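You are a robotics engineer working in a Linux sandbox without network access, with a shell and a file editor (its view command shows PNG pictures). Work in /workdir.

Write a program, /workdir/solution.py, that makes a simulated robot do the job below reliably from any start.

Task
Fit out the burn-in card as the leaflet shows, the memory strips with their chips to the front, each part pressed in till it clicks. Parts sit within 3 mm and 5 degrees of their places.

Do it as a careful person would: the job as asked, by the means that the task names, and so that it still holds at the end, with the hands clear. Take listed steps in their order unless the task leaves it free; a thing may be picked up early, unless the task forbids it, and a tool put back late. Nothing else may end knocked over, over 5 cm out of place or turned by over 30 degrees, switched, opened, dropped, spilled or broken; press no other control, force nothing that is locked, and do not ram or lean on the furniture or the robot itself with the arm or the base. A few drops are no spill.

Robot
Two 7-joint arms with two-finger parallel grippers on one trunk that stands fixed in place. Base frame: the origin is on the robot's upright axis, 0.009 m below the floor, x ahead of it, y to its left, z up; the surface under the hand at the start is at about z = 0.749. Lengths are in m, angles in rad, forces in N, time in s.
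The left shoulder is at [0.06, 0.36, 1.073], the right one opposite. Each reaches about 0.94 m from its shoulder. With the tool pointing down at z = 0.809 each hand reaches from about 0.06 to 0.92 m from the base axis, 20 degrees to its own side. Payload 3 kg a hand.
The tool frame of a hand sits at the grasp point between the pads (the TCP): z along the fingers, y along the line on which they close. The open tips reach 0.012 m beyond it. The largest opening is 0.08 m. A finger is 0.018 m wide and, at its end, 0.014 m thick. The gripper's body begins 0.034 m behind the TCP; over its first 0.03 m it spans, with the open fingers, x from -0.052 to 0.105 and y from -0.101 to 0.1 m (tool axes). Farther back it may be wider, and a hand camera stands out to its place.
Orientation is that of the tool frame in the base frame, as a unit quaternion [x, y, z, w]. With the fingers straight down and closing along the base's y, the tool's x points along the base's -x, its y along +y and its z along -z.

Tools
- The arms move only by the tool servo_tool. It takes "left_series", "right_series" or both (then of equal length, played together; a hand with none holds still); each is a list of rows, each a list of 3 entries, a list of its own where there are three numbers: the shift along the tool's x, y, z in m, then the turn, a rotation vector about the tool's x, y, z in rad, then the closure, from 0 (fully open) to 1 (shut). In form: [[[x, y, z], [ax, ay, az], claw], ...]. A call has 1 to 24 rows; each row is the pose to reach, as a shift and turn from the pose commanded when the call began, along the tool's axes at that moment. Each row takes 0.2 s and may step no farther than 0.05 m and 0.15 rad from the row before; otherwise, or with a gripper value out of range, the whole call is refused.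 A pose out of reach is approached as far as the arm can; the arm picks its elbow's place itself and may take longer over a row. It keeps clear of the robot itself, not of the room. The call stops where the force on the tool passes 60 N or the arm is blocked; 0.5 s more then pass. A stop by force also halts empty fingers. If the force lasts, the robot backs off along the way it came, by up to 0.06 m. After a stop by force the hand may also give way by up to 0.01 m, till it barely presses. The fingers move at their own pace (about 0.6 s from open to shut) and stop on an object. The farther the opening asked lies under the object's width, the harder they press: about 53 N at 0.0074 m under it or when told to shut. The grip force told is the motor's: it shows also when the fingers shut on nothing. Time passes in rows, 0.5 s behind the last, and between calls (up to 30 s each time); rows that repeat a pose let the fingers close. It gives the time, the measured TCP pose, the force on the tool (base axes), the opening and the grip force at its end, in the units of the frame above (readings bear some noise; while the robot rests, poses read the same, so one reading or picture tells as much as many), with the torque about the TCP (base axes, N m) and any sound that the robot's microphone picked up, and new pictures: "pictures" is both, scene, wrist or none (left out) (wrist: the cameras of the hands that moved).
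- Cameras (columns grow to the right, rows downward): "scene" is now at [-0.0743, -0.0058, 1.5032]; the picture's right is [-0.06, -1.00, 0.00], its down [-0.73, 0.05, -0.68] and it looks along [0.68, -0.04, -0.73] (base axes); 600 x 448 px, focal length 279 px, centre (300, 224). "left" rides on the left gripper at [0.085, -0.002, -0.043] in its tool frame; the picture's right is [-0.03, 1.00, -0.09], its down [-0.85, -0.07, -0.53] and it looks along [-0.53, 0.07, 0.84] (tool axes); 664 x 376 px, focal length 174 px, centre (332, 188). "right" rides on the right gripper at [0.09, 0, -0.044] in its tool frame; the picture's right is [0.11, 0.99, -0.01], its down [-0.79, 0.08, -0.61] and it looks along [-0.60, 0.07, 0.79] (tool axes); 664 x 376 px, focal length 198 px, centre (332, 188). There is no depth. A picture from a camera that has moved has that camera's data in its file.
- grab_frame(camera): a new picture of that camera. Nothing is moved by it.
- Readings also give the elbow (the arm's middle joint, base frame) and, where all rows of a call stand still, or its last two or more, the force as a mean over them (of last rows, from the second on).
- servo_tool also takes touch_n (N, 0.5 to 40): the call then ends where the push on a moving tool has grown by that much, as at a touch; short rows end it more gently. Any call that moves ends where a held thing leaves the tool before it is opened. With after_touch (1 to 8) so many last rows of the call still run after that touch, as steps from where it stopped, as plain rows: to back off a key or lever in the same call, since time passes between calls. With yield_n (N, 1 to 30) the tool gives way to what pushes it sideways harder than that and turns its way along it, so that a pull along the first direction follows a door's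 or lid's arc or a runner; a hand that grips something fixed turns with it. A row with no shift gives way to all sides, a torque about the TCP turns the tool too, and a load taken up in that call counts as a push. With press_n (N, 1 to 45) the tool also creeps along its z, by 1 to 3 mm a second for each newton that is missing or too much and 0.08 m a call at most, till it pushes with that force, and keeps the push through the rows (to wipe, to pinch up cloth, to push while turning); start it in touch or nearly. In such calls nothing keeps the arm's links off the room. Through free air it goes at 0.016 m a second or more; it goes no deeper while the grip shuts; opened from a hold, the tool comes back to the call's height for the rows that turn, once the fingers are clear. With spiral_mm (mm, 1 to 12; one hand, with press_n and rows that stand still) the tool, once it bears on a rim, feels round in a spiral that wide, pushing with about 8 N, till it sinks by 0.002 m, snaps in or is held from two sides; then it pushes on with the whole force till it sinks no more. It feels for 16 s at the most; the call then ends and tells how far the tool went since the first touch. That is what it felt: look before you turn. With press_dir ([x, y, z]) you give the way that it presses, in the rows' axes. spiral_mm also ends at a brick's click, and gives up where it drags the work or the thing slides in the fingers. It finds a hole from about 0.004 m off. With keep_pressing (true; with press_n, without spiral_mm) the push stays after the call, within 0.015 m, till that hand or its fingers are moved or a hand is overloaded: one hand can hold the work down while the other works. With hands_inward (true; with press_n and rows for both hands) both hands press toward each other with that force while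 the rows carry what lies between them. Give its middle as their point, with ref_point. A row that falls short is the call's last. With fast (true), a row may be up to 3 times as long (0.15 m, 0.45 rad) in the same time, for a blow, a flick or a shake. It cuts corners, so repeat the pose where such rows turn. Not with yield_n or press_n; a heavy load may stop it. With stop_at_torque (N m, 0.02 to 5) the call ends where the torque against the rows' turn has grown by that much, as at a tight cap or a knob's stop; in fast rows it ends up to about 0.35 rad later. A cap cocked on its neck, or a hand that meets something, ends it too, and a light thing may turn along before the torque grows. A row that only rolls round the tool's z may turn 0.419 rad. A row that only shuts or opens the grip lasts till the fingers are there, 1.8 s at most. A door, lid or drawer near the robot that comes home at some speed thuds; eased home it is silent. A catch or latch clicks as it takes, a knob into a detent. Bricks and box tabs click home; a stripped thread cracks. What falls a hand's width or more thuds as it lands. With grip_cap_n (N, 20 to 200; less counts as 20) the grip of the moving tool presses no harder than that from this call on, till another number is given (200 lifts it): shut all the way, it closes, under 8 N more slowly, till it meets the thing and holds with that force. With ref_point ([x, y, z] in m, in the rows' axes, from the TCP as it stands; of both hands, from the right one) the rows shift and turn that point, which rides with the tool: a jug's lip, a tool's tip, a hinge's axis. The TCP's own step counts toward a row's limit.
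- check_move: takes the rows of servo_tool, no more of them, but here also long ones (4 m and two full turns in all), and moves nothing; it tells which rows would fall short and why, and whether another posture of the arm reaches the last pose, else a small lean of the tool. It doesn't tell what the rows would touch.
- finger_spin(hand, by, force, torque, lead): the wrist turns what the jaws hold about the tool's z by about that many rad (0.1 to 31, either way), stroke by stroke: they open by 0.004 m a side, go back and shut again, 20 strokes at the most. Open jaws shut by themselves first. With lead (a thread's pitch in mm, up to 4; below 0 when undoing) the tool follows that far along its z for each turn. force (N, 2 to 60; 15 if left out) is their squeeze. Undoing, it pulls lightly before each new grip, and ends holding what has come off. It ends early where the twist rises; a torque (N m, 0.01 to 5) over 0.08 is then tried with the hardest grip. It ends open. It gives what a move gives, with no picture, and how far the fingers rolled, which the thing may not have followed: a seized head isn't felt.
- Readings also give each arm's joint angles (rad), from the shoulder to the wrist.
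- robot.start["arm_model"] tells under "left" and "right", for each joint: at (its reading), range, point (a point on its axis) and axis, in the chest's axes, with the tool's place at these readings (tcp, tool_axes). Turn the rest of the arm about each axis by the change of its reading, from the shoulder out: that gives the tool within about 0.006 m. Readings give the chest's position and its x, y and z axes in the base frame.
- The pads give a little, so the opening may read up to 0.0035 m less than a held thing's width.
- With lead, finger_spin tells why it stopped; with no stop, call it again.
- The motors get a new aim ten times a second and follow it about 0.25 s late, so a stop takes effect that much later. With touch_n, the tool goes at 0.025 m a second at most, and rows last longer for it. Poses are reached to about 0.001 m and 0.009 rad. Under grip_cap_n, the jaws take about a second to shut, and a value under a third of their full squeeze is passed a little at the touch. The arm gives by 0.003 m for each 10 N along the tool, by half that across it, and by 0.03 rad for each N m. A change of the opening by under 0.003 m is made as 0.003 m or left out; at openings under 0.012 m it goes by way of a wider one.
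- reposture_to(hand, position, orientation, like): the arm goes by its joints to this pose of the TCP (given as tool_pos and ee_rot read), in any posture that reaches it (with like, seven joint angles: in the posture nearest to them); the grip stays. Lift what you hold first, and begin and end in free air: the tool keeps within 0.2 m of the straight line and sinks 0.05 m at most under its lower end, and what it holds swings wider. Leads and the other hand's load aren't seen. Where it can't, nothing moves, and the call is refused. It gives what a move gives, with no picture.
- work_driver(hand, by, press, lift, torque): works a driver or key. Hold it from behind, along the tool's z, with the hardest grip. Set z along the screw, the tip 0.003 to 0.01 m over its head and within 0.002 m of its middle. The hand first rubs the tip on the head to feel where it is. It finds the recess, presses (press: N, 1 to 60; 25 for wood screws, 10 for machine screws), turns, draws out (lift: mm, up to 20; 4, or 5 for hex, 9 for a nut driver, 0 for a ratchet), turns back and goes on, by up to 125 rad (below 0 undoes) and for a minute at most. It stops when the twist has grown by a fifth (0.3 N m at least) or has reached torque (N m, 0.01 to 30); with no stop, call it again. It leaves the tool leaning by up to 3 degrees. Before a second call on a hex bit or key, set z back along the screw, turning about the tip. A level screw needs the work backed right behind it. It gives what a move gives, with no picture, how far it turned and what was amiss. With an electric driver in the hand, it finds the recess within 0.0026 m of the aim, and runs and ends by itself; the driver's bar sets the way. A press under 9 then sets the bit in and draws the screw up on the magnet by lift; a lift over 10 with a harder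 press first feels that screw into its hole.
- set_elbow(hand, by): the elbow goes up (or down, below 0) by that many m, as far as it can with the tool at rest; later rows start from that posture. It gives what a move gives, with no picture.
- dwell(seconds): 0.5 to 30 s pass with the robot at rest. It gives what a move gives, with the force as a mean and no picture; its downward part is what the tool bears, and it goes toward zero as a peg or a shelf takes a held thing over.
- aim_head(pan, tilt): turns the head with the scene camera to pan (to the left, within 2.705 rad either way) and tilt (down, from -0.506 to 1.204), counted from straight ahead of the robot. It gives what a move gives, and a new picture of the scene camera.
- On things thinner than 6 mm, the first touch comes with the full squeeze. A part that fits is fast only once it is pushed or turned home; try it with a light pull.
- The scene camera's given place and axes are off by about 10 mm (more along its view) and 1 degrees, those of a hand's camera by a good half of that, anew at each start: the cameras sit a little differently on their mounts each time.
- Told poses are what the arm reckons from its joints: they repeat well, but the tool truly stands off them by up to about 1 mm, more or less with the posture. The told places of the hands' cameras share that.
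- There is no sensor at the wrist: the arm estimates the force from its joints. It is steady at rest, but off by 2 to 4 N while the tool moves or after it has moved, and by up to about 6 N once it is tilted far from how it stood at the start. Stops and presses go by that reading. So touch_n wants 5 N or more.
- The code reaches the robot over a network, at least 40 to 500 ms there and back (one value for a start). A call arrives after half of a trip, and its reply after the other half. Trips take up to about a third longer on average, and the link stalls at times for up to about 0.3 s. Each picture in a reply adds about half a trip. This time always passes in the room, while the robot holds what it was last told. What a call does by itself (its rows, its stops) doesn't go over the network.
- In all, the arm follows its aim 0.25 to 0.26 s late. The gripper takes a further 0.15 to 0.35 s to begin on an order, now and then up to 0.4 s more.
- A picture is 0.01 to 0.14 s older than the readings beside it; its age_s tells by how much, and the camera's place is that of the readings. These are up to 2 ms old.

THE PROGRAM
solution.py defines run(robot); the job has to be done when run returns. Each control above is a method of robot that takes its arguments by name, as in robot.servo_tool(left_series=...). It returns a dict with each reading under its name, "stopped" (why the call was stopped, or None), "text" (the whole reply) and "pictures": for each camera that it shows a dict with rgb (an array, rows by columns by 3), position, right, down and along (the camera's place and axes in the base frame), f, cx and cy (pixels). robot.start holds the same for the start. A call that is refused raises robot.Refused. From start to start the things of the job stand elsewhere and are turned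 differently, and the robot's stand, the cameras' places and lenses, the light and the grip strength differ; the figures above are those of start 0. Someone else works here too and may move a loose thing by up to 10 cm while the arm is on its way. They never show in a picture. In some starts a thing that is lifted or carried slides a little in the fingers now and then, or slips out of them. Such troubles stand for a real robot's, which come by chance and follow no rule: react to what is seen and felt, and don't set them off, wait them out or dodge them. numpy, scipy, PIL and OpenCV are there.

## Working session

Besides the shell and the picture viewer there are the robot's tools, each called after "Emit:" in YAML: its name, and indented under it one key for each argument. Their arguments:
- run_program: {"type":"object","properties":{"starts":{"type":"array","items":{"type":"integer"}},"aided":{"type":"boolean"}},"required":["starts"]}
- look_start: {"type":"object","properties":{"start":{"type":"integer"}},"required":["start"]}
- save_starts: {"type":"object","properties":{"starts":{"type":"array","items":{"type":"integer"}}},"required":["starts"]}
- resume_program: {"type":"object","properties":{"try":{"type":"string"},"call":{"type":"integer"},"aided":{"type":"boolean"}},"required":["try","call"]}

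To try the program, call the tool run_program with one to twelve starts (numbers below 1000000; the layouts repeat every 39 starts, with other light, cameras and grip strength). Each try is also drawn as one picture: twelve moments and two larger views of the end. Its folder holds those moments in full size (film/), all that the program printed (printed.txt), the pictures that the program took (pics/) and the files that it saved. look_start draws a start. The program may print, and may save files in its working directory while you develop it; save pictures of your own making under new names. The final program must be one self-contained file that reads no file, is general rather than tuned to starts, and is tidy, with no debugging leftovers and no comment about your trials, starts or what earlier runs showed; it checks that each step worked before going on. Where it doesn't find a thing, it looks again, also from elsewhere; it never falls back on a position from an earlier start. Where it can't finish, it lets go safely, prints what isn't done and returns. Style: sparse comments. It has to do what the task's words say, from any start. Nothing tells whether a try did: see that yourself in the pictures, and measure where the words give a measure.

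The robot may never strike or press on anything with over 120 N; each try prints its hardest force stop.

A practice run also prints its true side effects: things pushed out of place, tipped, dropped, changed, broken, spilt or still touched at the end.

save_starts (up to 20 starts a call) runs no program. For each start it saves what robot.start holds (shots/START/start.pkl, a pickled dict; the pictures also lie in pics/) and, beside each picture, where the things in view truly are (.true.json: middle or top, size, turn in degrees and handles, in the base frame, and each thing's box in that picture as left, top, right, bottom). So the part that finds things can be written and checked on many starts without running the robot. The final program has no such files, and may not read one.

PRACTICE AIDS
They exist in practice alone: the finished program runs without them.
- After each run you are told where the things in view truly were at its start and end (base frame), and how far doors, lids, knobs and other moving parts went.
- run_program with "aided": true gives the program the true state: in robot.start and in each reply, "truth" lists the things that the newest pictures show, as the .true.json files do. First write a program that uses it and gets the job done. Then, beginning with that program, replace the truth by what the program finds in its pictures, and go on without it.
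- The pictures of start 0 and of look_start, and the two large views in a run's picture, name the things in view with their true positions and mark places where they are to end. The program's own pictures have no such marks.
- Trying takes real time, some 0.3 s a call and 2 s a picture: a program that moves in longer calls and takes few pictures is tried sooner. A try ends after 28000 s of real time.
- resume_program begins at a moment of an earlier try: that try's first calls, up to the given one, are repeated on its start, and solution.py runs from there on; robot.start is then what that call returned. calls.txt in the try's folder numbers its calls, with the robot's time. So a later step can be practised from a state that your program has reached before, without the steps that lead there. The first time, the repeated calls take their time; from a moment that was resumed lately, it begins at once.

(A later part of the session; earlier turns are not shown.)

```bash
cd /workdir; cat > base.py <<'E'
import numpy as np, cv2, pickle, time
from scipy.spatial.transform import Rotation as Rot

DOWN = np.array([[-1., 0, 0], [0, 1, 0], [0, 0, -1]])
def rx(a): return Rot.from_rotvec([a, 0, 0]).as_matrix()
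def ry(a): return Rot.from_rotvec([0, a, 0]).as_matrix()
def rz(a): return Rot.from_rotvec([0, 0, a]).as_matrix()
rad = np.radians

class Bot:
    def __init__(s, robot):
        s.r = robot; s.last = robot.start; s.log = []
        s.claw = {h: 1 - min(1, s.last[h + '_opening'] / .08) for h in ('left', 'right')}
    def pose(s, h):
        return np.array(s.last[h + '_tool_pos']), Rot.from_quat(s.last[h + '_ee_rot']).as_matrix()
    def go(s, h, p=None, R=None, claw=None, step=.045, turn=.14, hold=0, **kw):
        p0, R0 = s.pose(h)
        p = p0 if p is None else np.array(p, float); R = R0 if R is None else R
        if claw is not None: s.claw[h] = claw
        while True:
            p0, R0 = s.pose(h)
            d = R0.T @ (p - p0); w = Rot.from_matrix(R0.T @ R).as_rotvec()
            n = max(1, int(np.ceil(max(np.linalg.norm(d) / step, np.linalg.norm(w) / turn))))
            rows = [[(d * min(k, n) / n).tolist(), (w * min(k, n) / n).tolist(), s.claw[h]] for k in range(1, min(n + hold, 24) + 1)]
            s.last = s.r.servo_tool(**{h + '_series': rows}, **kw)
            if n <= 24 or s.last['stopped']: break
        p1, R1 = s.pose(h)
        print('go', h, p.round(4), 'err', ((p1 - p) * 1000).round(1), np.degrees(Rot.from_matrix(R1 @ R.T).as_rotvec()).round(2), s.last['stopped'], s.last[h + '_joint angles'], 'F', s.last[h+'_ft_force'], 'op', s.last[h+'_opening'])
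        return s.last
    def snap(s, cam, name=''):
        r = s.r.grab_frame(camera=cam)
        s.log.append((name, cam, r))
        return r
    def save(s, fn='log.pkl'):
        pickle.dump(s.log, open(fn, 'wb'))
E
cat base.py > solution.py; cat >> solution.py <<'E'

def run(robot):
    b = Bot(robot)
    print(robot.start.get('truth'))
    b.go('left', [0.4, 0.45, 1.05], DOWN)
    print(b.last)
    t=time.time()
    for z in (1.05, 0.97, 0.89):
        for y in (0.07, -0.03, -0.13):
            b.go('right', [0.80, y, z], ry(rad(-30)) @ DOWN)
            b.snap('right')
    b.go('right', [0.70, 0, 0.95], DOWN)
    b.go('right', [0.70, 0.03, 0.88], ry(rad(25)) @ DOWN)
    r=b.snap('right')
    print({k:v for k,v in r.items() if k!='pictures'})
    b.go('right', [0.68, 0.03, 0.82], DOWN)
    b.snap('right')
    b.go('right', [0.68, -0.04, 0.80], DOWN)
    b.snap('right')
    b.go('right', [0.72, -0.04, 0.80], DOWN)
    b.snap('right')
    b.go('right', [0.70, -0.15, 0.81], DOWN)
    b.snap('right')
    for x,y in ((.51,-.148),(.514,.044),(.557,-.293),(.473,-.03),(.778,-.24)):
        b.go('right', [x+.02, y, 0.83], DOWN)
        b.go('right', [x+.02, y, 0.79], DOWN)
        b.snap('right')
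        b.go('right', [x+.02, y, 0.83], DOWN)
    b.go('right', [0.4, -0.45, 1.05], DOWN)
    b.snap('scene')
    b.save()
E
```

```text
(no output)
```

Emit:
run_program:
  starts: [0]
  aided: true

```text
start 0: the program ran to its end; ended at 52 s after 52 calls; force stops 0; side effects: none; picture: runs/002_start0/film.png
truly, at the start (base frame, m): memory strip middle [0.664, 0.273, 0.771], turned -159.0 degrees; memory strip middle [0.672, 0.25, 0.771], turned -159.0 degrees; memory strip middle [0.681, 0.228, 0.771], turned -159.0 degrees; memory strip middle [0.689, 0.206, 0.771], turned -159.0 degrees; flash carrier middle [0.51, -0.148, 0.76], turned 131.0 degrees; flash carrier middle [0.805, -0.007, 0.76], turned 112.0 degrees; heat sink middle [0.514, 0.044, 0.76], turned 142.0 degrees; orange relay middle [0.557, -0.293, 0.757], turned -146.0 degrees; blade fuse middle [0.63, -0.255, 0.751], turned -171.0 degrees; blade fuse middle [0.473, -0.03, 0.751], turned 144.0 degrees; bias link middle [0.778, -0.24, 0.754], turned 98.0 degrees; bias link middle [0.612, -0.144, 0.76], turned 146.0 degrees; cube sensor middle [0.583, 0.339, 0.767], turned -82.0 degrees; round sensor middle [0.575, 0.392, 0.77], turned -82.0 degrees; clamp thumb nut middle [0.642, 0.345, 0.764], turned -82.0 degrees; memory strip holder middle [0.677, 0.238, 0.757], turned -69.0 degrees
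truly, at the end (base frame, m): memory strip middle [0.664, 0.273, 0.771], turned -159.0 degrees; memory strip middle [0.672, 0.25, 0.771], turned -159.0 degrees; memory strip middle [0.681, 0.228, 0.771], turned -159.0 degrees; memory strip middle [0.689, 0.206, 0.771], turned -159.0 degrees; flash carrier middle [0.51, -0.148, 0.76], turned 131.0 degrees; flash carrier middle [0.805, -0.007, 0.76], turned 112.0 degrees; heat sink middle [0.514, 0.044, 0.76], turned 142.0 degrees; orange relay middle [0.557, -0.293, 0.757], turned -146.0 degrees; blade fuse middle [0.63, -0.255, 0.751], turned -171.0 degrees; blade fuse middle [0.473, -0.03, 0.751], turned 144.0 degrees; bias link middle [0.778, -0.24, 0.754], turned 98.0 degrees; bias link middle [0.612, -0.144, 0.76], turned 146.0 degrees; socket thumb nut middle [0.598, -0.46, 0.809], turned -82.0 degrees; socket thumb nut middle [0.608, -0.531, 0.809], turned -82.0 degrees; pressure plate middle [0.603, -0.496, 0.798], turned -82.0 degrees; guide frame middle [0.603, -0.496, 0.784], turned -82.0 degrees
p 0.0801
go right [ 0.53  -0.148  0.83 ] err [-0.7  1.1 -0.9] [ 0.11 -0.34  0.  ] None [0.271, 0.342, 0.143, 2.344, -0.108, 0.456, 0.503] F [0.5, 0.4, -0.1] op 0.0801
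go right [ 0.53  -0.148  0.79 ] err [0.3 0.2 1.1] [0.11 0.34 0.  ] None [0.281, 0.445, 0.124, 2.318, -0.129, 0.391, 0.513] F [2.2, -0.3, 1.0] op 0.0801
go right [ 0.53  -0.148  0.83 ] err [-0.2 -0.3 -0.3] [ 0.11 -0.23 -0.11] None [0.269, 0.34, 0.143, 2.344, -0.106, 0.459, 0.499] F [0.0, -0.5, 0.8] op 0.0801
go right [0.534 0.044 0.83 ] err [ 0.   0.1 -0.9] [-0.46  0.23  0.11] None [0.546, 0.579, 0.166, 1.923, -0.155, 0.66, 0.806] F [0.5, 0.3, 2.2] op 0.0801
go right [0.534 0.044 0.79 ] err [-0.3  1.2  0.5] [0.23 0.23 0.23] None [0.552, 0.658, 0.155, 1.913, -0.164, 0.583, 0.81] F [0.0, -0.5, 0.5] op 0.0801
go right [0.534 0.044 0.83 ] err [-0.1 -2.  -1.2] [ 0.11 -0.34 -0.34] None [0.546, 0.569, 0.162, 1.944, -0.152, 0.632, 0.81] F [1.9, -0.9, 0.0] op 0.0801
go right [ 0.577 -0.293  0.83 ] err [0.2 1.5 1.5] [0.23 0.   0.11] None [0.038, 0.347, 0.087, 2.321, -0.056, 0.475, 0.168] F [0.8, 0.0, -0.1] op 0.0801
go right [ 0.577 -0.293  0.79 ] err [ 0.8 -0.8 -0.6] [-0.46  0.    0.11] None [0.028, 0.456, 0.087, 2.299, -0.122, 0.393, 0.218] F [-0.9, -0.6, 0.5] op 0.0801
go right [ 0.577 -0.293  0.83 ] err [-0.5  0.  -0.1] [ 0.   -0.11  0.11] None [0.005, 0.349, 0.115, 2.325, -0.087, 0.469, 0.19] F [0.5, -0.3, -1.7] op 0.0801
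go right [ 0.493 -0.03   0.83 ] err [0.9 1.2 1.2] [-0.11  0.   -0.11] None [0.445, 0.405, 0.195, 2.232, -0.159, 0.518, 0.764] F [1.0, 0.0, 0.0] op 0.0801
go right [ 0.493 -0.03   0.79 ] err [ 0.6 -0.2  0.3] [ 0.23  0.   -0.11] None [0.463, 0.501, 0.169, 2.218, -0.188, 0.433, 0.782] F [-0.3, 0.3, 0.7] op 0.0801
go right [ 0.493 -0.03   0.83 ] err [-0.9 -0.1 -0.1] [ 0.    0.11 -0.11] None [0.443, 0.403, 0.197, 2.239, -0.154, 0.511, 0.761] F [1.5, 0.3, 1.3] op 0.0801
go right [ 0.798 -0.24   0.83 ] err [ 0.5  0.1 -0.9] [0.11 0.23 0.  ] None [0.087, 0.93, 0.103, 1.274, -0.099, 0.946, 0.209] F [-0.5, -0.9, 1.4] op 0.0801
go right [ 0.798 -0.24   0.79 ] err [ 0.8  0.5 -0.1] [ 0.   -0.11  0.  ] None [0.094, 0.998, 0.096, 1.258, -0.105, 0.888, 0.213] F [0.6, -0.8, 0.0] op 0.0801
go right [ 0.798 -0.24   0.83 ] err [ 0.  -0.3  0. ] [ 0.   -0.23  0.  ] None [0.089, 0.922, 0.099, 1.29, -0.099, 0.932, 0.211] F [0.6, -0.1, 0.0] op 0.0801
go right [ 0.4  -0.45  1.05] err [ 1.9 -0.1  1.7] [ 0.   -0.11  0.  ] None [-0.227, -0.593, -0.03, 2.693, -0.019, 1.04, -0.241] F [1.3, -0.7, -0.1] op 0.0801
```

```bash
cd /workdir; ls runs/002_start0 runs/002_start0/pics; head -c 9000 runs/002_start0/printed.txt | tail -c 6500; head -5 runs/002_start0/calls.txt | cut -c1-400
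```

```text
runs/002_start0:
calls.txt
film
film.png
log.pkl
pics
printed.txt
solution.py

runs/002_start0/pics:
000_left.json
000_left.png
000_right.json
000_right.png
000_scene.json
000_scene.png
003_right.json
003_right.png
006_right.json
006_right.png
008_right.json
008_right.png
010_right.json
010_right.png
013_right.json
013_right.png
015_right.json
015_right.png
017_right.json
017_right.png
020_right.json
020_right.png
022_right.json
022_right.png
025_right.json
025_right.png
028_right.json
028_right.png
030_right.json
030_right.png
032_right.json
032_right.png
035_right.json
035_right.png
038_right.json
038_right.png
043_right.json
043_right.png
048_right.json
048_right.png
052_right.json
052_right.png
057_right.json
057_right.png
061_scene.json
061_scene.png
ext': "time_s: 1.6\nleft_tool_pos: [0.3994, 0.4502, 1.0498]\nleft_ee_rot: [0.001, 1.0, -0.003, 0.0]\nleft_ft_force: [0.7, 0.3, -1.3]\nleft_ft_torque: [0.07, 0.05, 0.04]\nleft_opening: 0.0801\nleft_grasp_force: 0.0\nleft_joint angles: [-0.07, -0.607, -0.185, 2.698, -0.115, 1.045, -0.166]\nleft_elbow: [-0.0541, 0.3669, 1.379]\nright_tool_pos: [0.4066, -0.0567, 1.0937]\nright_ee_rot: [0.0, 1.0, 0.0, 0.0]\nright_ft_force: [-0.8, -0.4, -0.1]\nright_ft_torque: [0.09, -0.12, -0.01]\nright_opening: 0.0801\nright_grasp_force: 0.1\nright_joint angles: [0.559, -0.281, 0.15, 2.316, 0.047, 1.105, 0.682]\nright_elbow: [0.0453, -0.355, 1.399]\nleft joints allow a turn about the tool's z of: [4.363, -3.316]\nchest position: [0.0002, -0.0002, 1.0731]\nchest axes: [[1.0, 0.0001, -0.0002], [-0.0001, 1.0, 0.0001], [0.0002, -0.0001, 1.0]]\nhead pan, tilt: [-0.065, 0.82]", 'time_s': 1.6, 'left_tool_pos': [0.3994, 0.4502, 1.0498], 'left_ee_rot': [0.001, 1.0, -0.003, 0.0], 'left_ft_force': [0.7, 0.3, -1.3], 'left_ft_torque': [0.07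, 0.05, 0.04], 'left_opening': 0.0801, 'left_grasp_force': 0.0, 'left_joint angles': [-0.07, -0.607, -0.185, 2.698, -0.115, 1.045, -0.166], 'left_elbow': [-0.0541, 0.3669, 1.379], 'right_tool_pos': [0.4066, -0.0567, 1.0937], 'right_ee_rot': [0.0, 1.0, 0.0, 0.0], 'right_ft_force': [-0.8, -0.4, -0.1], 'right_ft_torque': [0.09, -0.12, -0.01], 'right_opening': 0.0801, 'right_grasp_force': 0.1, 'right_joint angles': [0.559, -0.281, 0.15, 2.316, 0.047, 1.105, 0.682], 'right_elbow': [0.0453, -0.355, 1.399], "left joints allow a turn about the tool's z of": [4.363, -3.316], 'chest position': [0.0002, -0.0002, 1.0731], 'chest axes': [[1.0, 0.0001, -0.0002], [-0.0001, 1.0, 0.0001], [0.0002, -0.0001, 1.0]], 'head pan, tilt': [-0.065, 0.82], 'truth': [{'name': 'memory strip', 'centre': [0.664, 0.273, 0.771], 'size': [0.132, 0.003, 0.031], 'yaw': -159.0, 'tilt': 3, 'foot_top_z': [0.755, 0.786]}, {'name': 'memory strip', 'centre': [0.672, 0.25, 0.771], 'size': [0.132, 0.003, 0.031], 'yaw': -159.0, 'tilt': 0, 'foot_top_z': [0.755, 0.786]}, {'name': 'memory strip', 'centre': [0.681, 0.228, 0.771], 'size': [0.132, 0.003, 0.031], 'yaw': -159.0, 'tilt': 4, 'foot_top_z': [0.755, 0.786]}, {'name': 'memory strip', 'centre': [0.689, 0.206, 0.771], 'size': [0.132, 0.003, 0.031], 'yaw': -159.0, 'tilt': 4, 'foot_top_z': [0.755, 0.786]}, {'name': 'flash carrier', 'centre': [0.51, -0.148, 0.76], 'size': [0.034, 0.028, 0.022], 'yaw': 131.0, 'tilt': 0, 'foot_top_z': [0.749, 0.771]}, {'name': 'flash carrier', 'centre': [0.805, -0.007, 0.76], 'size': [0.034, 0.028, 0.022], 'yaw': 112.0, 'tilt': 0, 'foot_top_z': [0.749, 0.771]}, {'name': 'heat sink', 'centre': [0.514, 0.044, 0.76], 'size': [0.028, 0.028, 0.022], 'yaw': 142.0, 'tilt': 0, 'foot_top_z': [0.749, 0.771]}, {'name': 'orange relay', 'centre': [0.557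, -0.293, 0.757], 'size': [0.023, 0.016, 0.029], 'yaw': -146.0, 'tilt': 90, 'foot_top_z': [0.749, 0.765]}, {'name': 'blade fuse', 'centre': [0.63, -0.255, 0.751], 'size': [0.019, 0.005, 0.019], 'yaw': -171.0, 'tilt': 87, 'foot_top_z': [0.748, 0.755]}, {'name': 'blade fuse', 'centre': [0.473, -0.03, 0.751], 'size': [0.019, 0.005, 0.019], 'yaw': 144.0, 'tilt': 87, 'foot_top_z': [0.748, 0.755]}, {'name': 'bias link', 'centre': [0.778, -0.24, 0.754], 'size': [0.029, 0.009, 0.028], 'yaw': 98.0, 'tilt': 90, 'foot_top_z': [0.749, 0.758]}, {'name': 'bias link', 'centre': [0.612, -0.144, 0.76], 'size': [0.029, 0.009, 0.028], 'yaw': 146.0, 'tilt': 90, 'foot_top_z': [0.755, 0.764]}, {'name': 'round sensor', 'centre': [0.575, 0.392, 0.77], 'size': [0.018, 0.018, 0.029], 'yaw': -82.0, 'tilt': 0, 'foot_top_z': [0.755, 0.784]}, {'name': 'cube sensor', 'centre': [0.583, 0.339, 0.767], 'size': [0.017, 0.017, 0.023], 'yaw': -82.0, 'tilt': 0, 'foot_top_z': [0.755, 0.779]}, {'name': 'clamp thumb nut', 'centre': [0.634, 0.402, 0.764], 'size': [0.025, 0.025, 0.018], 'yaw': -82.0, 'tilt': 0, 'foot_top_z': [0.755, 0.773]}, {'name': 'clamp thumb nut', 'centre': [0.642, 0.345, 0.764], 'size': [0.025, 0.025, 0.018], 'yaw': -82.0, 'tilt': 0, 'foot_top_z': [0.755, 0.773]}], 'pictures': {}}
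go right [0.8  0.07 1.05] err [-0.5  0.   1. ] [-0.22  0.2  -0.06] None [0.55, 0.883, 0.038, 0.93, -0.386, 0.915, 0.742] F [-0.4, -1.7, -0.9] op 0.0801
go right [ 0.8  -0.03  1.05] err [ 0.3  0.  -0.9] [ 0.47 -0.38  0.01] None [0.417, 0.641, 0.038, 1.36, -0.375, 0.686, 0.681] F [0.4, -0.3, 1.3] op 0.0801
go right [ 0.8  -0.13  1.05] err [ 0.   0.7 -0.2] [-0.03  0.09  0.11] None [0.278, 0.508, 0.047, 1.578, -0.326, 0.578, 0.543] F [2.2, 0.2, -1.0] op 0.0801
go right [0.8  0.07 0.97] err [-0.5 -0.7 -0.5] [-0.3  0.2 -0.2] None [0.565, 0.941, -0.003, 1.031, -0.398, 0.761, 0.798] F [1.0, -1.8, -0.2] op 0.0801
go right [ 0.8  -0.03  0.97] err [ 0.8 -0.4  0.5] [-0.03 -0.27  0.11] None [0.443, 0.73, -0.009, 1.408, -0.403, 0.553, 0.731] F [0.4, -1.9, -1.1] op 0.0801
go right [ 0.8  -0.13  0.97] err [ 0.2  1.1 -0.8] [0.05 0.09 0.25] None [0.297, 0.611, 0.01, 1.625, -0.37, 0.428, 0.6] F [1.6, -1.5, -0.7] op 0.0801
go right [0.8  0.07 0.89] err [ 0.3 -0.4  0. ] [-0.14  0.2   0.08] None [0.581, 1.052, -0.047, 1.033, -0.387, 0.644, 0.829] F [0.5, -0.6, 0.3] op 0.0801
go right [ 0.8  -0.03  0.89] err [-0.1 -0.1  0. ] [ 0.2  -0.27 -0.3 ] None [0.478, 0.853, -0.068, 1.41, -0.412, 0.431, 0.789] F [1.6, 0.6, 0.6] op 0.0801
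go right [ 0.8  -0.13  0.89] err [ 0.3  0.2 -0.3] [ 0.25  0.09 -0.05] None [0.309, 0.744, -0.021, 1.616, -0.438, 0.305, 0.686] F [1.6, -1.2, -2.0] op 0.0801
go right [0.7  0.   0.95] err [-0.8 -0.5 -0.1] [-0.34 -0.11  0.11] None [0.356, 0.712, 0.216, 1.347, -0.164, 1.1, 0.593] F [-1.7, -0.1, 0.4] op 0.0801
go right [0.7  0.03 0.88] err [-1.  -8.5 16.4] [ 0.09 -6.11 -0.14] None [0.433, 1.248, 0.209, 0.49, -0.033, 1.698, 0.531] F [0.7, -0.9, 0.1] op 0.0801
{'stopped': None, 'text': 'taken', 'taken': '', 'truth': [{'name': 'memory strip', 'centre': [0.664, 0.273, 0.771], 'size': [0.132, 0.003, 0.031], 'yaw': -159.0, 'tilt': 3, 'foot_top_z': [0.755, 0.786]}, {'name': 'memory strip', 'centre': [0.672, 0.25, 0.771], 'size': [0.132, 0.003, 0.031], 'yaw': -159.0, 'tilt': 0, 'foot_top_z': [0.755, 0.786]}, {'name': 'memory strip', 'centre': [0.681, 0.228, 0.771], 'size': [0.132, 0.003, 0.031], 'yaw': -159.0, 'tilt': 4, 'foot_top_z': [0.755, 0.786]}, {'name': 'memory strip', 'centre': [0.689, 0.206, 0.771], 'size': [0.132, 0.003, 0.031], 'yaw': -159.0, 'tilt': 4, 'foot_top_z': [0.755, 0.786]}, {'name': 'flash carrier', 'centre': [0.51, -0.148, 0.76], 'size': 1 1.6 s servo_tool
2 4.3 s servo_tool
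3 4.5 s grab_frame
4 5.9 s servo_tool
5 6.1 s grab_frame
```

```bash
cd /workdir; cat > mont.py <<'E'
import cv2, numpy as np, pickle, sys, glob
def last_run(k=-1): return sorted(glob.glob('/workdir/runs/*'))[k]
def grid(ims, cols):
    h=max(i.shape[0] for i in ims); w=max(i.shape[1] for i in ims)
    ims=[cv2.copyMakeBorder(i,0,h-i.shape[0],0,w-i.shape[1],cv2.BORDER_CONSTANT) for i in ims]
    while len(ims)%cols: ims.append(np.zeros_like(ims[0]))
    return np.vstack([np.hstack(ims[i:i+cols]) for i in range(0,len(ims),cols)])
def up(im,s): return cv2.resize(np.ascontiguousarray(im),None,fx=s,fy=s,interpolation=cv2.INTER_CUBIC)
def wr(fn,rgb): cv2.imwrite('/workdir/v/'+fn,np.ascontiguousarray(rgb[...,::-1]) if rgb.ndim==3 else rgb)
def pics(run): return [r['pictures'][c] for n,c,r in pickle.load(open(run+'/log.pkl','rb'))]
E
python3 -c "
from mont import *
P=pics(last_run())
wr('a.png',grid([p['rgb'][::-1,::-1] for p in P[:9]],3))
"
```

```text
(no output)
```

View /workdir/v/a.png

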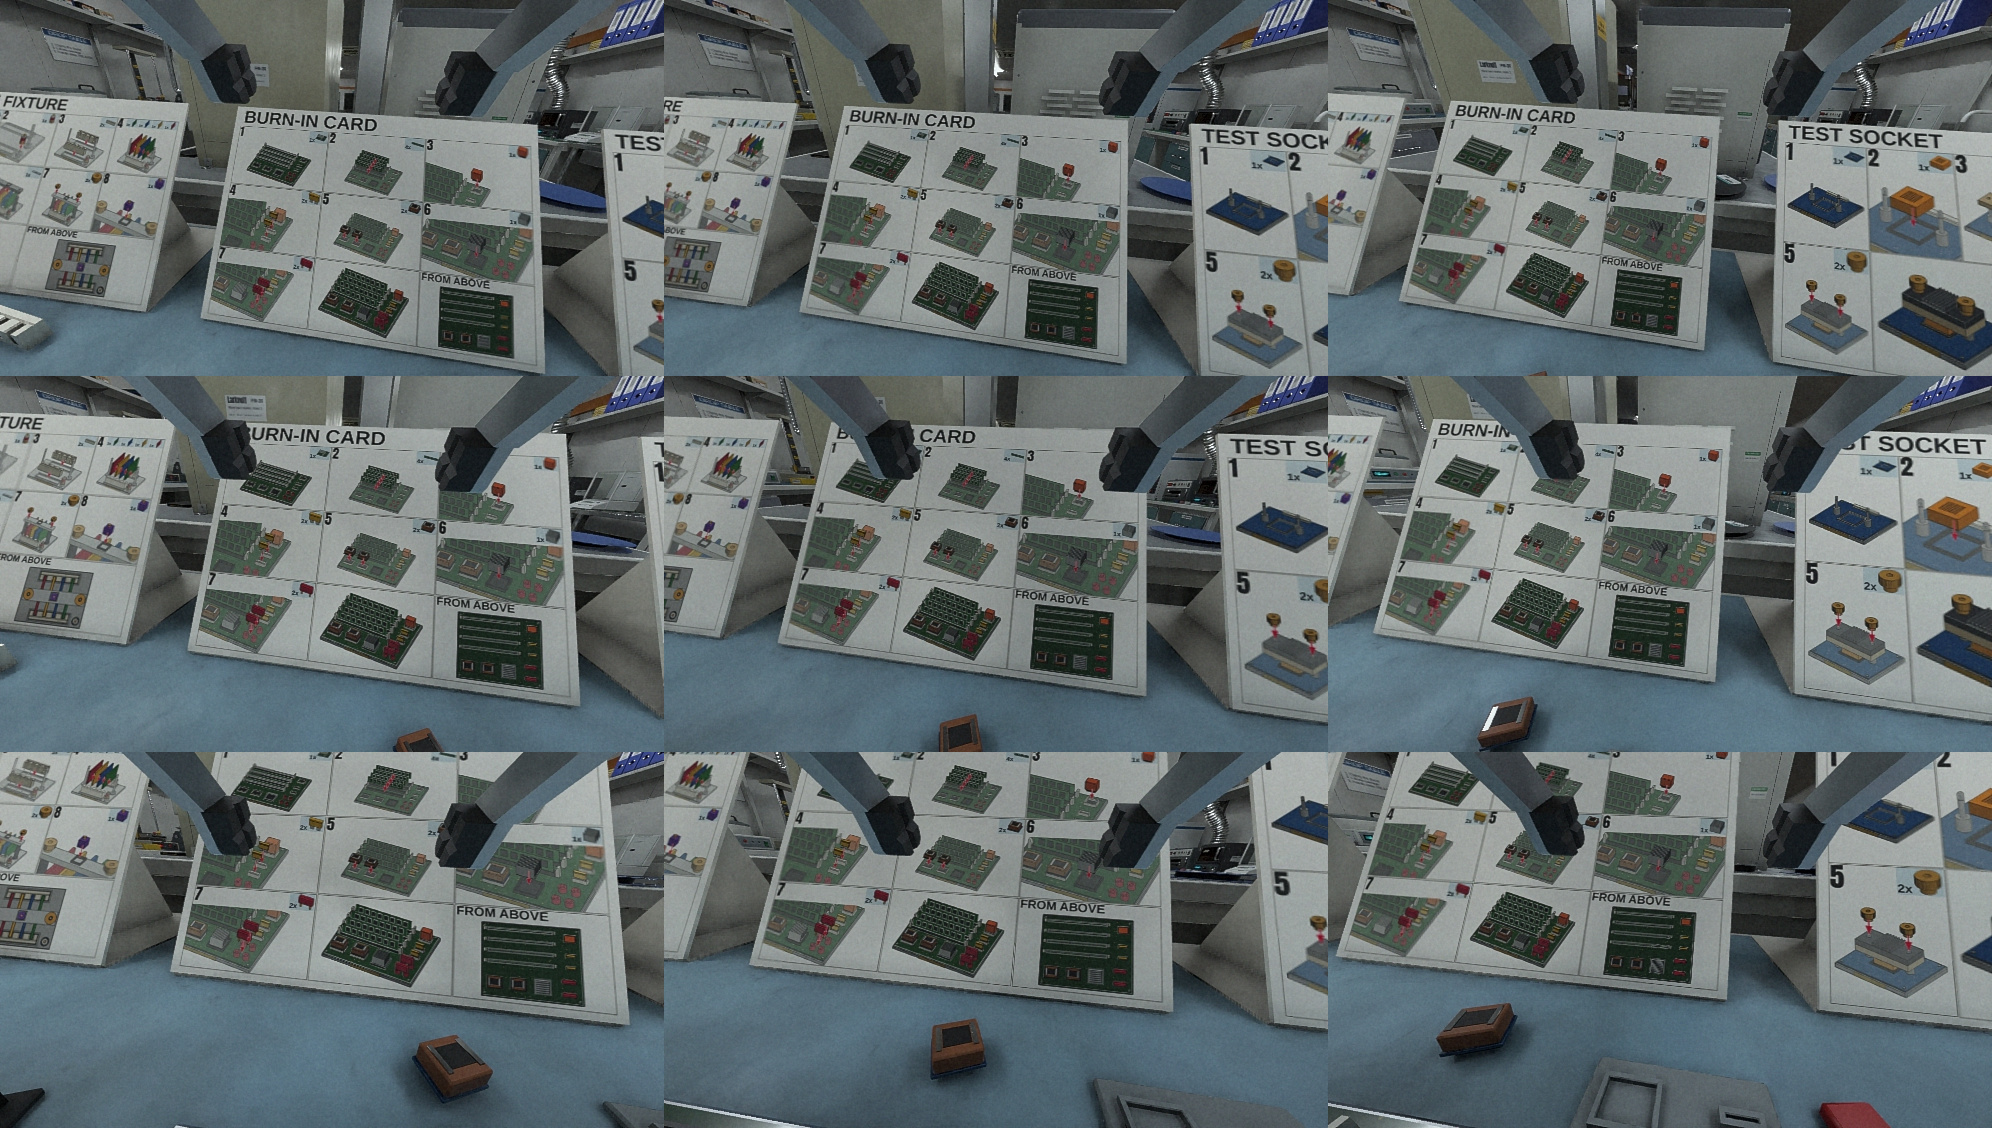

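```bash
cd /workdir; python3 -c "
from mont import *
P=pics(last_run())
g=lambda im:(255*(im/255.)**.7).astype(np.uint8)
wr('a.png',grid([up(g(p['rgb'][::-1,::-1]),1.5) for p in P[9:14]],2))
wr('b.png',grid([up(g(p['rgb'][::-1,::-1][70:270,230:480]),2.5) for p in P[14:19]],3))
"
```

```text
(no output)
```

View /workdir/v/a.png

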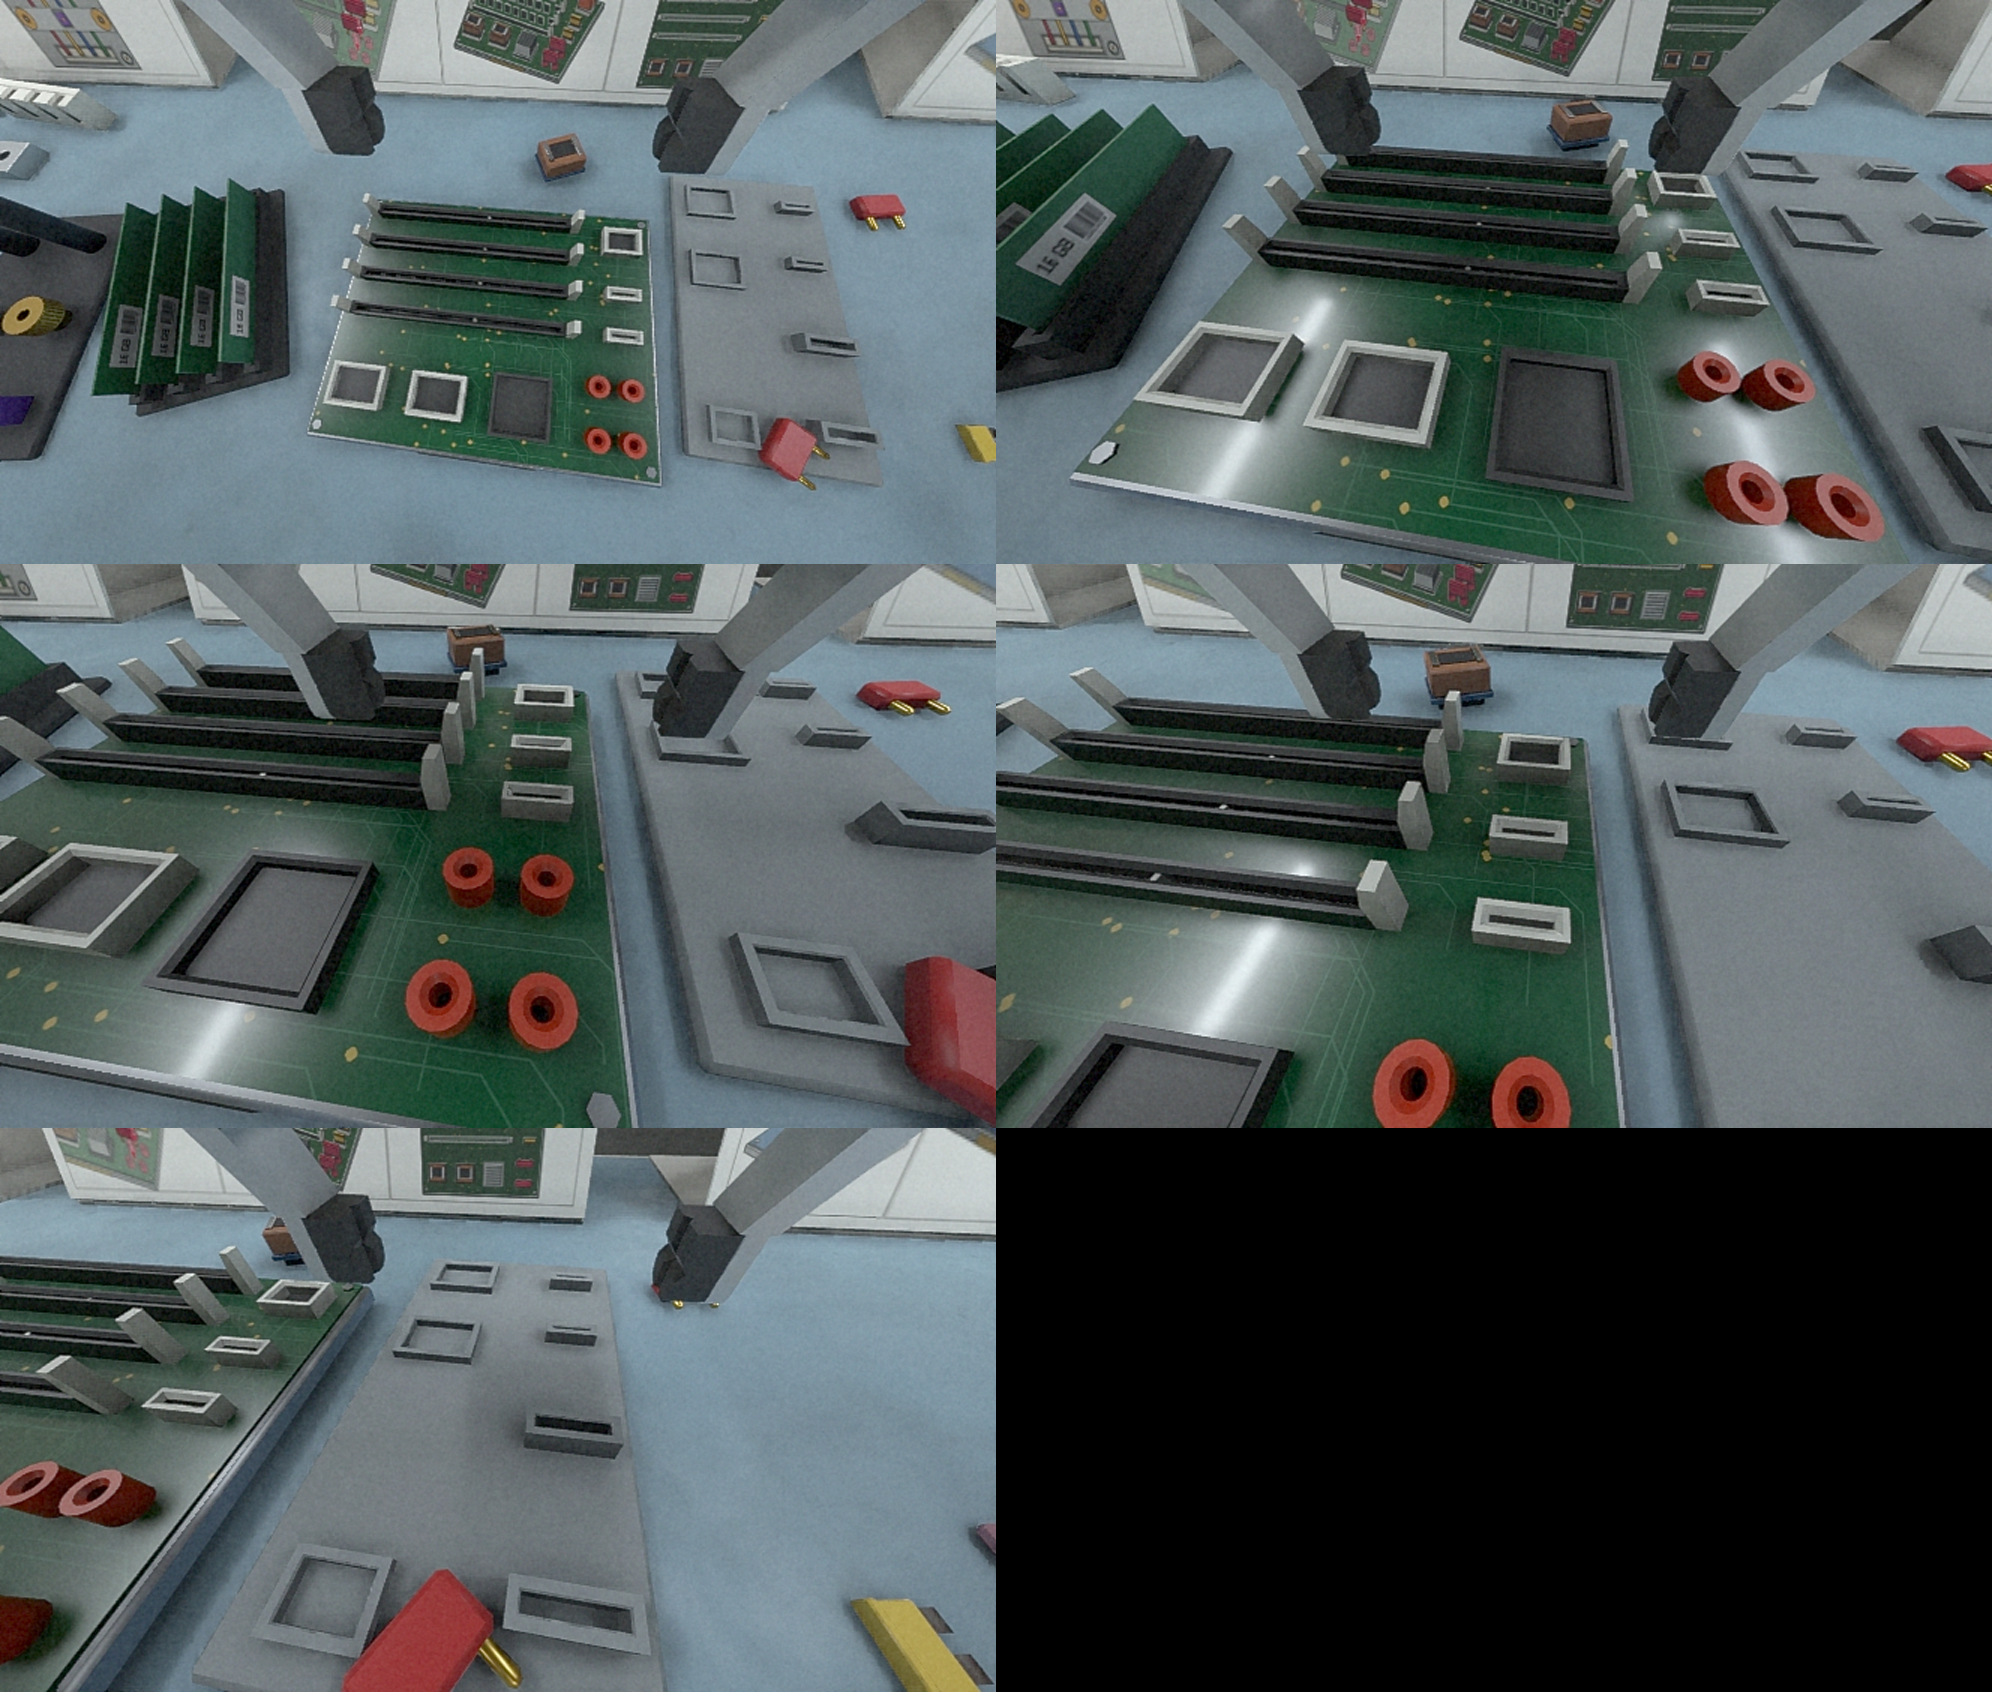

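View /workdir/v/b.png

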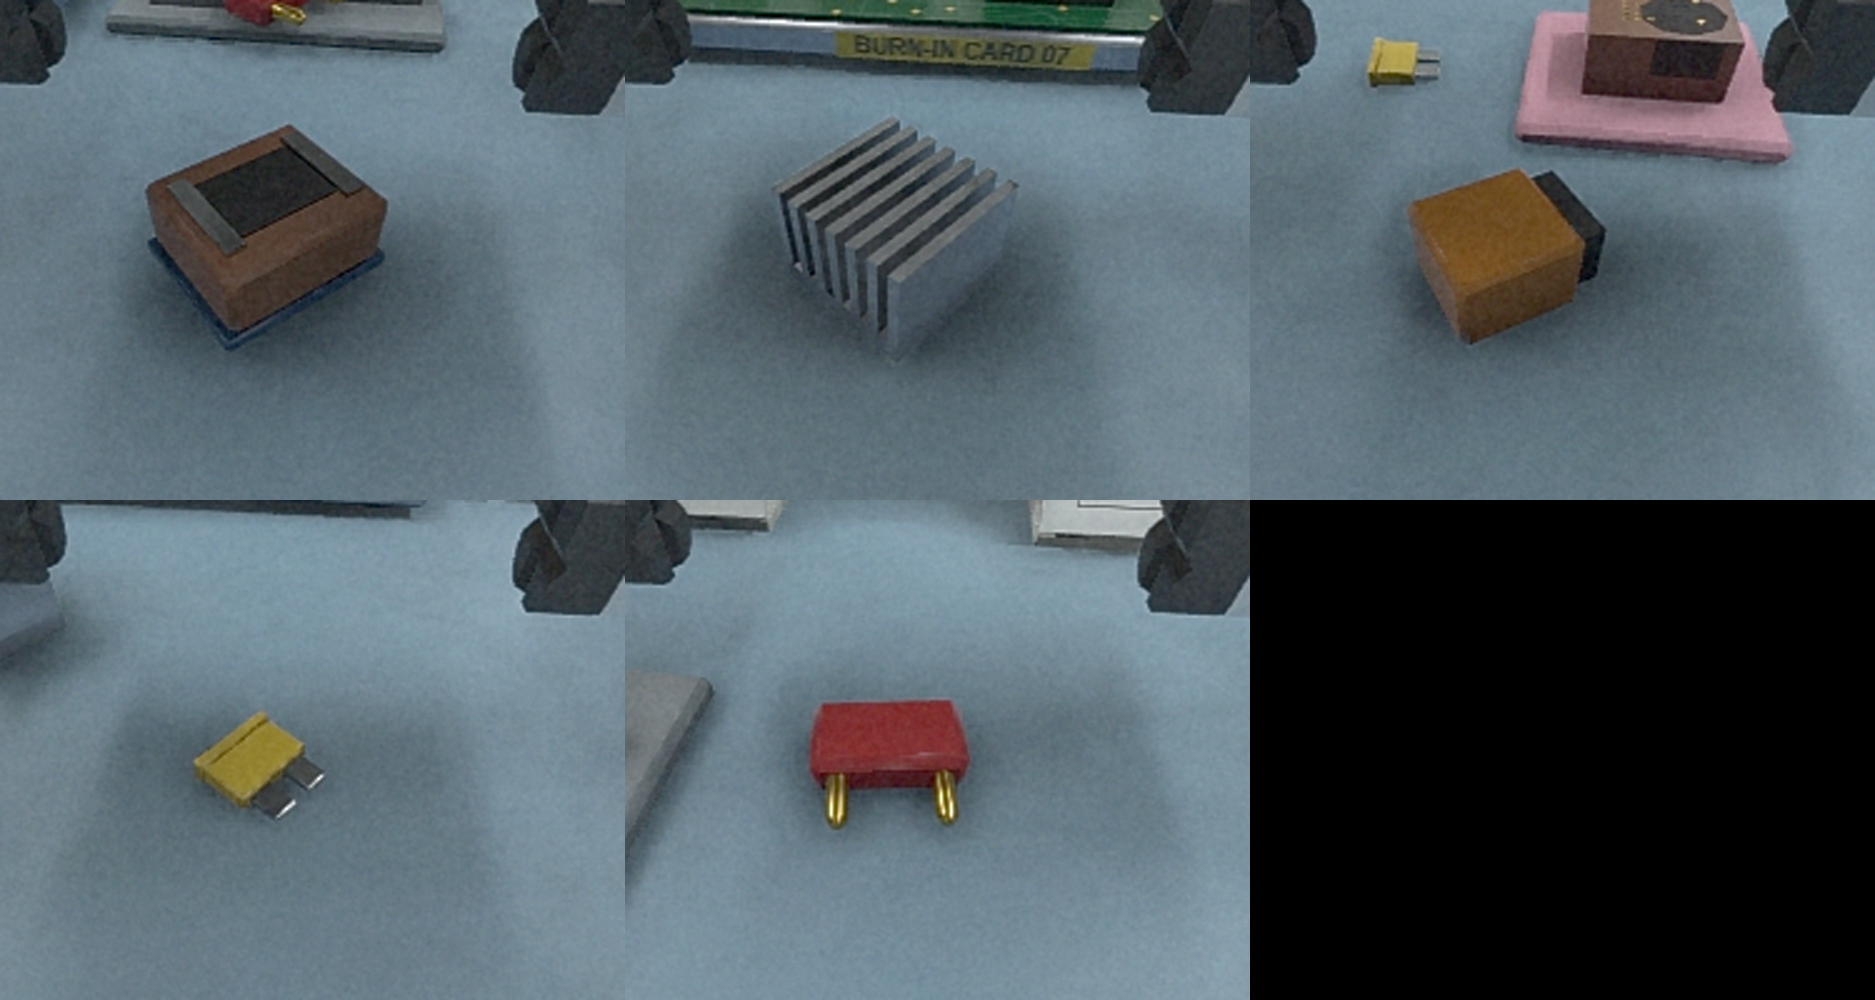

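```bash
cd /workdir; cat base.py > solution.py; cat >> solution.py <<'E'

def tool(az, t):
    """tool x heads along azimuth az; t>0 puts the camera on top"""
    return rz(rad(az)) @ ry(-rad(t)) @ np.diag([1., -1, -1])

def run(robot):
    b = Bot(robot)
    b.go('left', [0.4, 0.35, 1.0], DOWN)
    b.go('right', [0.40, -0.25, 0.95], tool(90, 0), claw=.75)
    for t in (0, 15, 30, 45, 55, 62, 68, 74, 80, 90, 45, -10, -20, -30, -40):
        b.go('right', [0.40, -0.25, 0.86], tool(90, t))
        b.go('right', [0.40, -0.25, 0.74], tool(90, t), touch_n=6, step=.01)
        p, R = b.pose('right')
        print('TILT', t, p, np.degrees(np.arccos(-R[2, 2])).round(1))
        b.go('right', [0.40, -0.25, 0.86], tool(90, t))
    b.go('right', [0.45, -0.05, 1.0], tool(180, 0))
    b.go('left', [0.45, 0.2, 1.0], tool(90, -55))
    b.snap('left')
    b.go('right', [0.45, -0.0, 1.0], tool(270, 0))
    b.snap('left')
    b.go('right', [0.45, -0.05, 1.0], tool(180, 0))
    b.go('right', [0.45, -0.05, 1.0], tool(135, 0))
    b.snap('left')
    b.snap('scene')
    b.save()
E
```

```text
(no output)
```

Emit:
run_program:
  starts: [0]
  aided: true

```text
start 0: the program ran to its end; ended at 127 s after 56 calls; force stops 1, the hardest at 60 N; side effects: none; picture: runs/003_start0/film.png
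truly, at the start (base frame, m): memory strip middle [0.664, 0.273, 0.771], turned -159.0 degrees; memory strip middle [0.672, 0.25, 0.771], turned -159.0 degrees; memory strip middle [0.681, 0.228, 0.771], turned -159.0 degrees; memory strip middle [0.689, 0.206, 0.771], turned -159.0 degrees; flash carrier middle [0.51, -0.148, 0.76], turned 131.0 degrees; flash carrier middle [0.805, -0.007, 0.76], turned 112.0 degrees; heat sink middle [0.514, 0.044, 0.76], turned 142.0 degrees; orange relay middle [0.557, -0.293, 0.757], turned -146.0 degrees; blade fuse middle [0.63, -0.255, 0.751], turned -171.0 degrees; blade fuse middle [0.473, -0.03, 0.751], turned 144.0 degrees; bias link middle [0.778, -0.24, 0.754], turned 98.0 degrees; bias link middle [0.612, -0.144, 0.76], turned 146.0 degrees; cube sensor middle [0.583, 0.339, 0.767], turned -82.0 degrees; round sensor middle [0.575, 0.392, 0.77], turned -82.0 degrees; clamp thumb nut middle [0.642, 0.345, 0.764], turned -82.0 degrees; memory strip holder middle [0.677, 0.238, 0.757], turned -69.0 degrees
truly, at the end (base frame, m): memory strip middle [0.664, 0.273, 0.771], turned -159.0 degrees; memory strip middle [0.672, 0.25, 0.771], turned -159.0 degrees; memory strip middle [0.681, 0.228, 0.771], turned -159.0 degrees; memory strip middle [0.689, 0.206, 0.771], turned -159.0 degrees; flash carrier middle [0.51, -0.148, 0.76], turned 131.0 degrees; flash carrier middle [0.805, -0.007, 0.76], turned 112.0 degrees; heat sink middle [0.514, 0.044, 0.76], turned 142.0 degrees; orange relay middle [0.557, -0.293, 0.757], turned -146.0 degrees; blade fuse middle [0.63, -0.255, 0.751], turned -171.0 degrees; blade fuse middle [0.473, -0.03, 0.751], turned 144.0 degrees; bias link middle [0.778, -0.24, 0.754], turned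 98.0 degrees; bias link middle [0.612, -0.144, 0.76], turned 146.0 degrees; cube sensor middle [0.583, 0.339, 0.767], turned -82.0 degrees; memory strip holder middle [0.677, 0.238, 0.757], turned -69.0 degrees; burn-in card middle [0.673, 0.032, 0.766], turned -91.0 degrees; peg board middle [0.638, 0.373, 0.76], turned -82.0 degrees
orce on the tool changed by as much as was asked; the commanded pose now lies on the row's line, as far along as the tool got [-1.391, -0.789, 2.152, 2.642, 0.962, 0.494, 1.447] F [1.4, 0.1, 0.6] op 0.0196
TILT -20 [ 0.4007 -0.2494  0.7637] 20.1
go right [ 0.4  -0.25  0.86] err [-0.6 -0.5 -0.2] [ 0.21 -0.23  0.12] None [-0.993, -0.738, 1.655, 2.733, 0.73, 0.712, 1.531] F [0.5, -0.3, -1.1] op 0.0196
go right [ 0.4  -0.25  0.86] err [ 1.  -0.4  0.4] [-0.25  0.06 -0.1 ] None [-1.002, -0.876, 1.717, 2.672, 0.63, 0.813, 1.646] F [-0.4, 0.2, -0.2] op 0.0196
go right [ 0.4  -0.25  0.74] err [-0.2  0.2 24.3] [-0.1   0.06 -0.1 ] stopped in row 12 (right hand): the force on the tool changed by as much as was asked; the commanded pose now lies on the row's line, as far along as the tool got [-1.292, -0.925, 2.112, 2.602, 0.817, 0.607, 1.628] F [0.4, 0.0, 1.5] op 0.0196
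TILT -30 [ 0.3998 -0.2498  0.7643] 30.1
go right [ 0.4  -0.25  0.86] err [ 0.2  0.5 -0.3] [ 0.34 -0.02 -0.08] None [-0.998, -0.867, 1.717, 2.679, 0.637, 0.803, 1.644] F [0.7, -0.9, -0.2] op 0.0196
go right [ 0.4  -0.25  0.86] err [ 0.  -1.3  0.3] [-0.02 -0.24 -0.17] None [-0.997, -0.991, 1.772, 2.623, 0.548, 0.897, 1.738] F [-0.1, -0.5, 0.1] op 0.0196
go right [ 0.4  -0.25  0.74] err [-0.6  0.1 32.7] [0.08 0.03 0.33] stopped in row 11 (right hand): the force on the tool changed by as much as was asked; the commanded pose now lies on the row's line, as far along as the tool got [-1.204, -1.044, 2.073, 2.557, 0.686, 0.738, 1.759] F [1.8, -1.2, 0.3] op 0.0196
TILT -40 [ 0.3994 -0.2499  0.7727] 39.9
go right [ 0.4  -0.25  0.86] err [0.3 0.4 0.5] [0.05 0.1  0.05] None [-1.0, -0.99, 1.772, 2.618, 0.545, 0.902, 1.737] F [0.7, -0.2, -0.7] op 0.0196
go right [ 0.45 -0.05  1.  ] err [ 0.8  0.5 -0.8] [-0.34  0.23  0.11] None [-0.672, -0.209, 1.323, 2.321, 0.258, 0.895, 0.48] F [0.2, 0.1, 1.0] op 0.0196
go left [0.45 0.2  1.  ] err [-0.9  0.8  0.3] [ 0.09 -0.11 -0.22] None [1.299, -0.681, -1.204, 2.724, 0.571, 0.621, -1.897] F [0.1, -1.7, -0.8] op 0.0801
go right [ 0.45 -0.    1.  ] err [-0.2  0.2 -0.5] [-0.16 -0.16  0.  ] None [-0.592, 0.159, 1.36, 2.218, -0.206, 0.899, -0.675] F [-0.5, -0.7, 0.0] op 0.0196
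go right [ 0.45 -0.05  1.  ] err [-0.6  0.   0.2] [ 0.34 -0.   -0.11] None [-0.667, -0.239, 1.316, 2.328, 0.302, 0.894, 0.452] F [0.8, -0.7, -0.9] op 0.0196
go right [ 0.45 -0.05  1.  ] err [ 0.8  0.  -0.5] [-0.21  0.09 -0.28] None [-0.803, -0.4, 1.426, 2.307, 0.489, 0.958, 1.105] F [-0.5, 0.3, 0.2] op 0.0196
```

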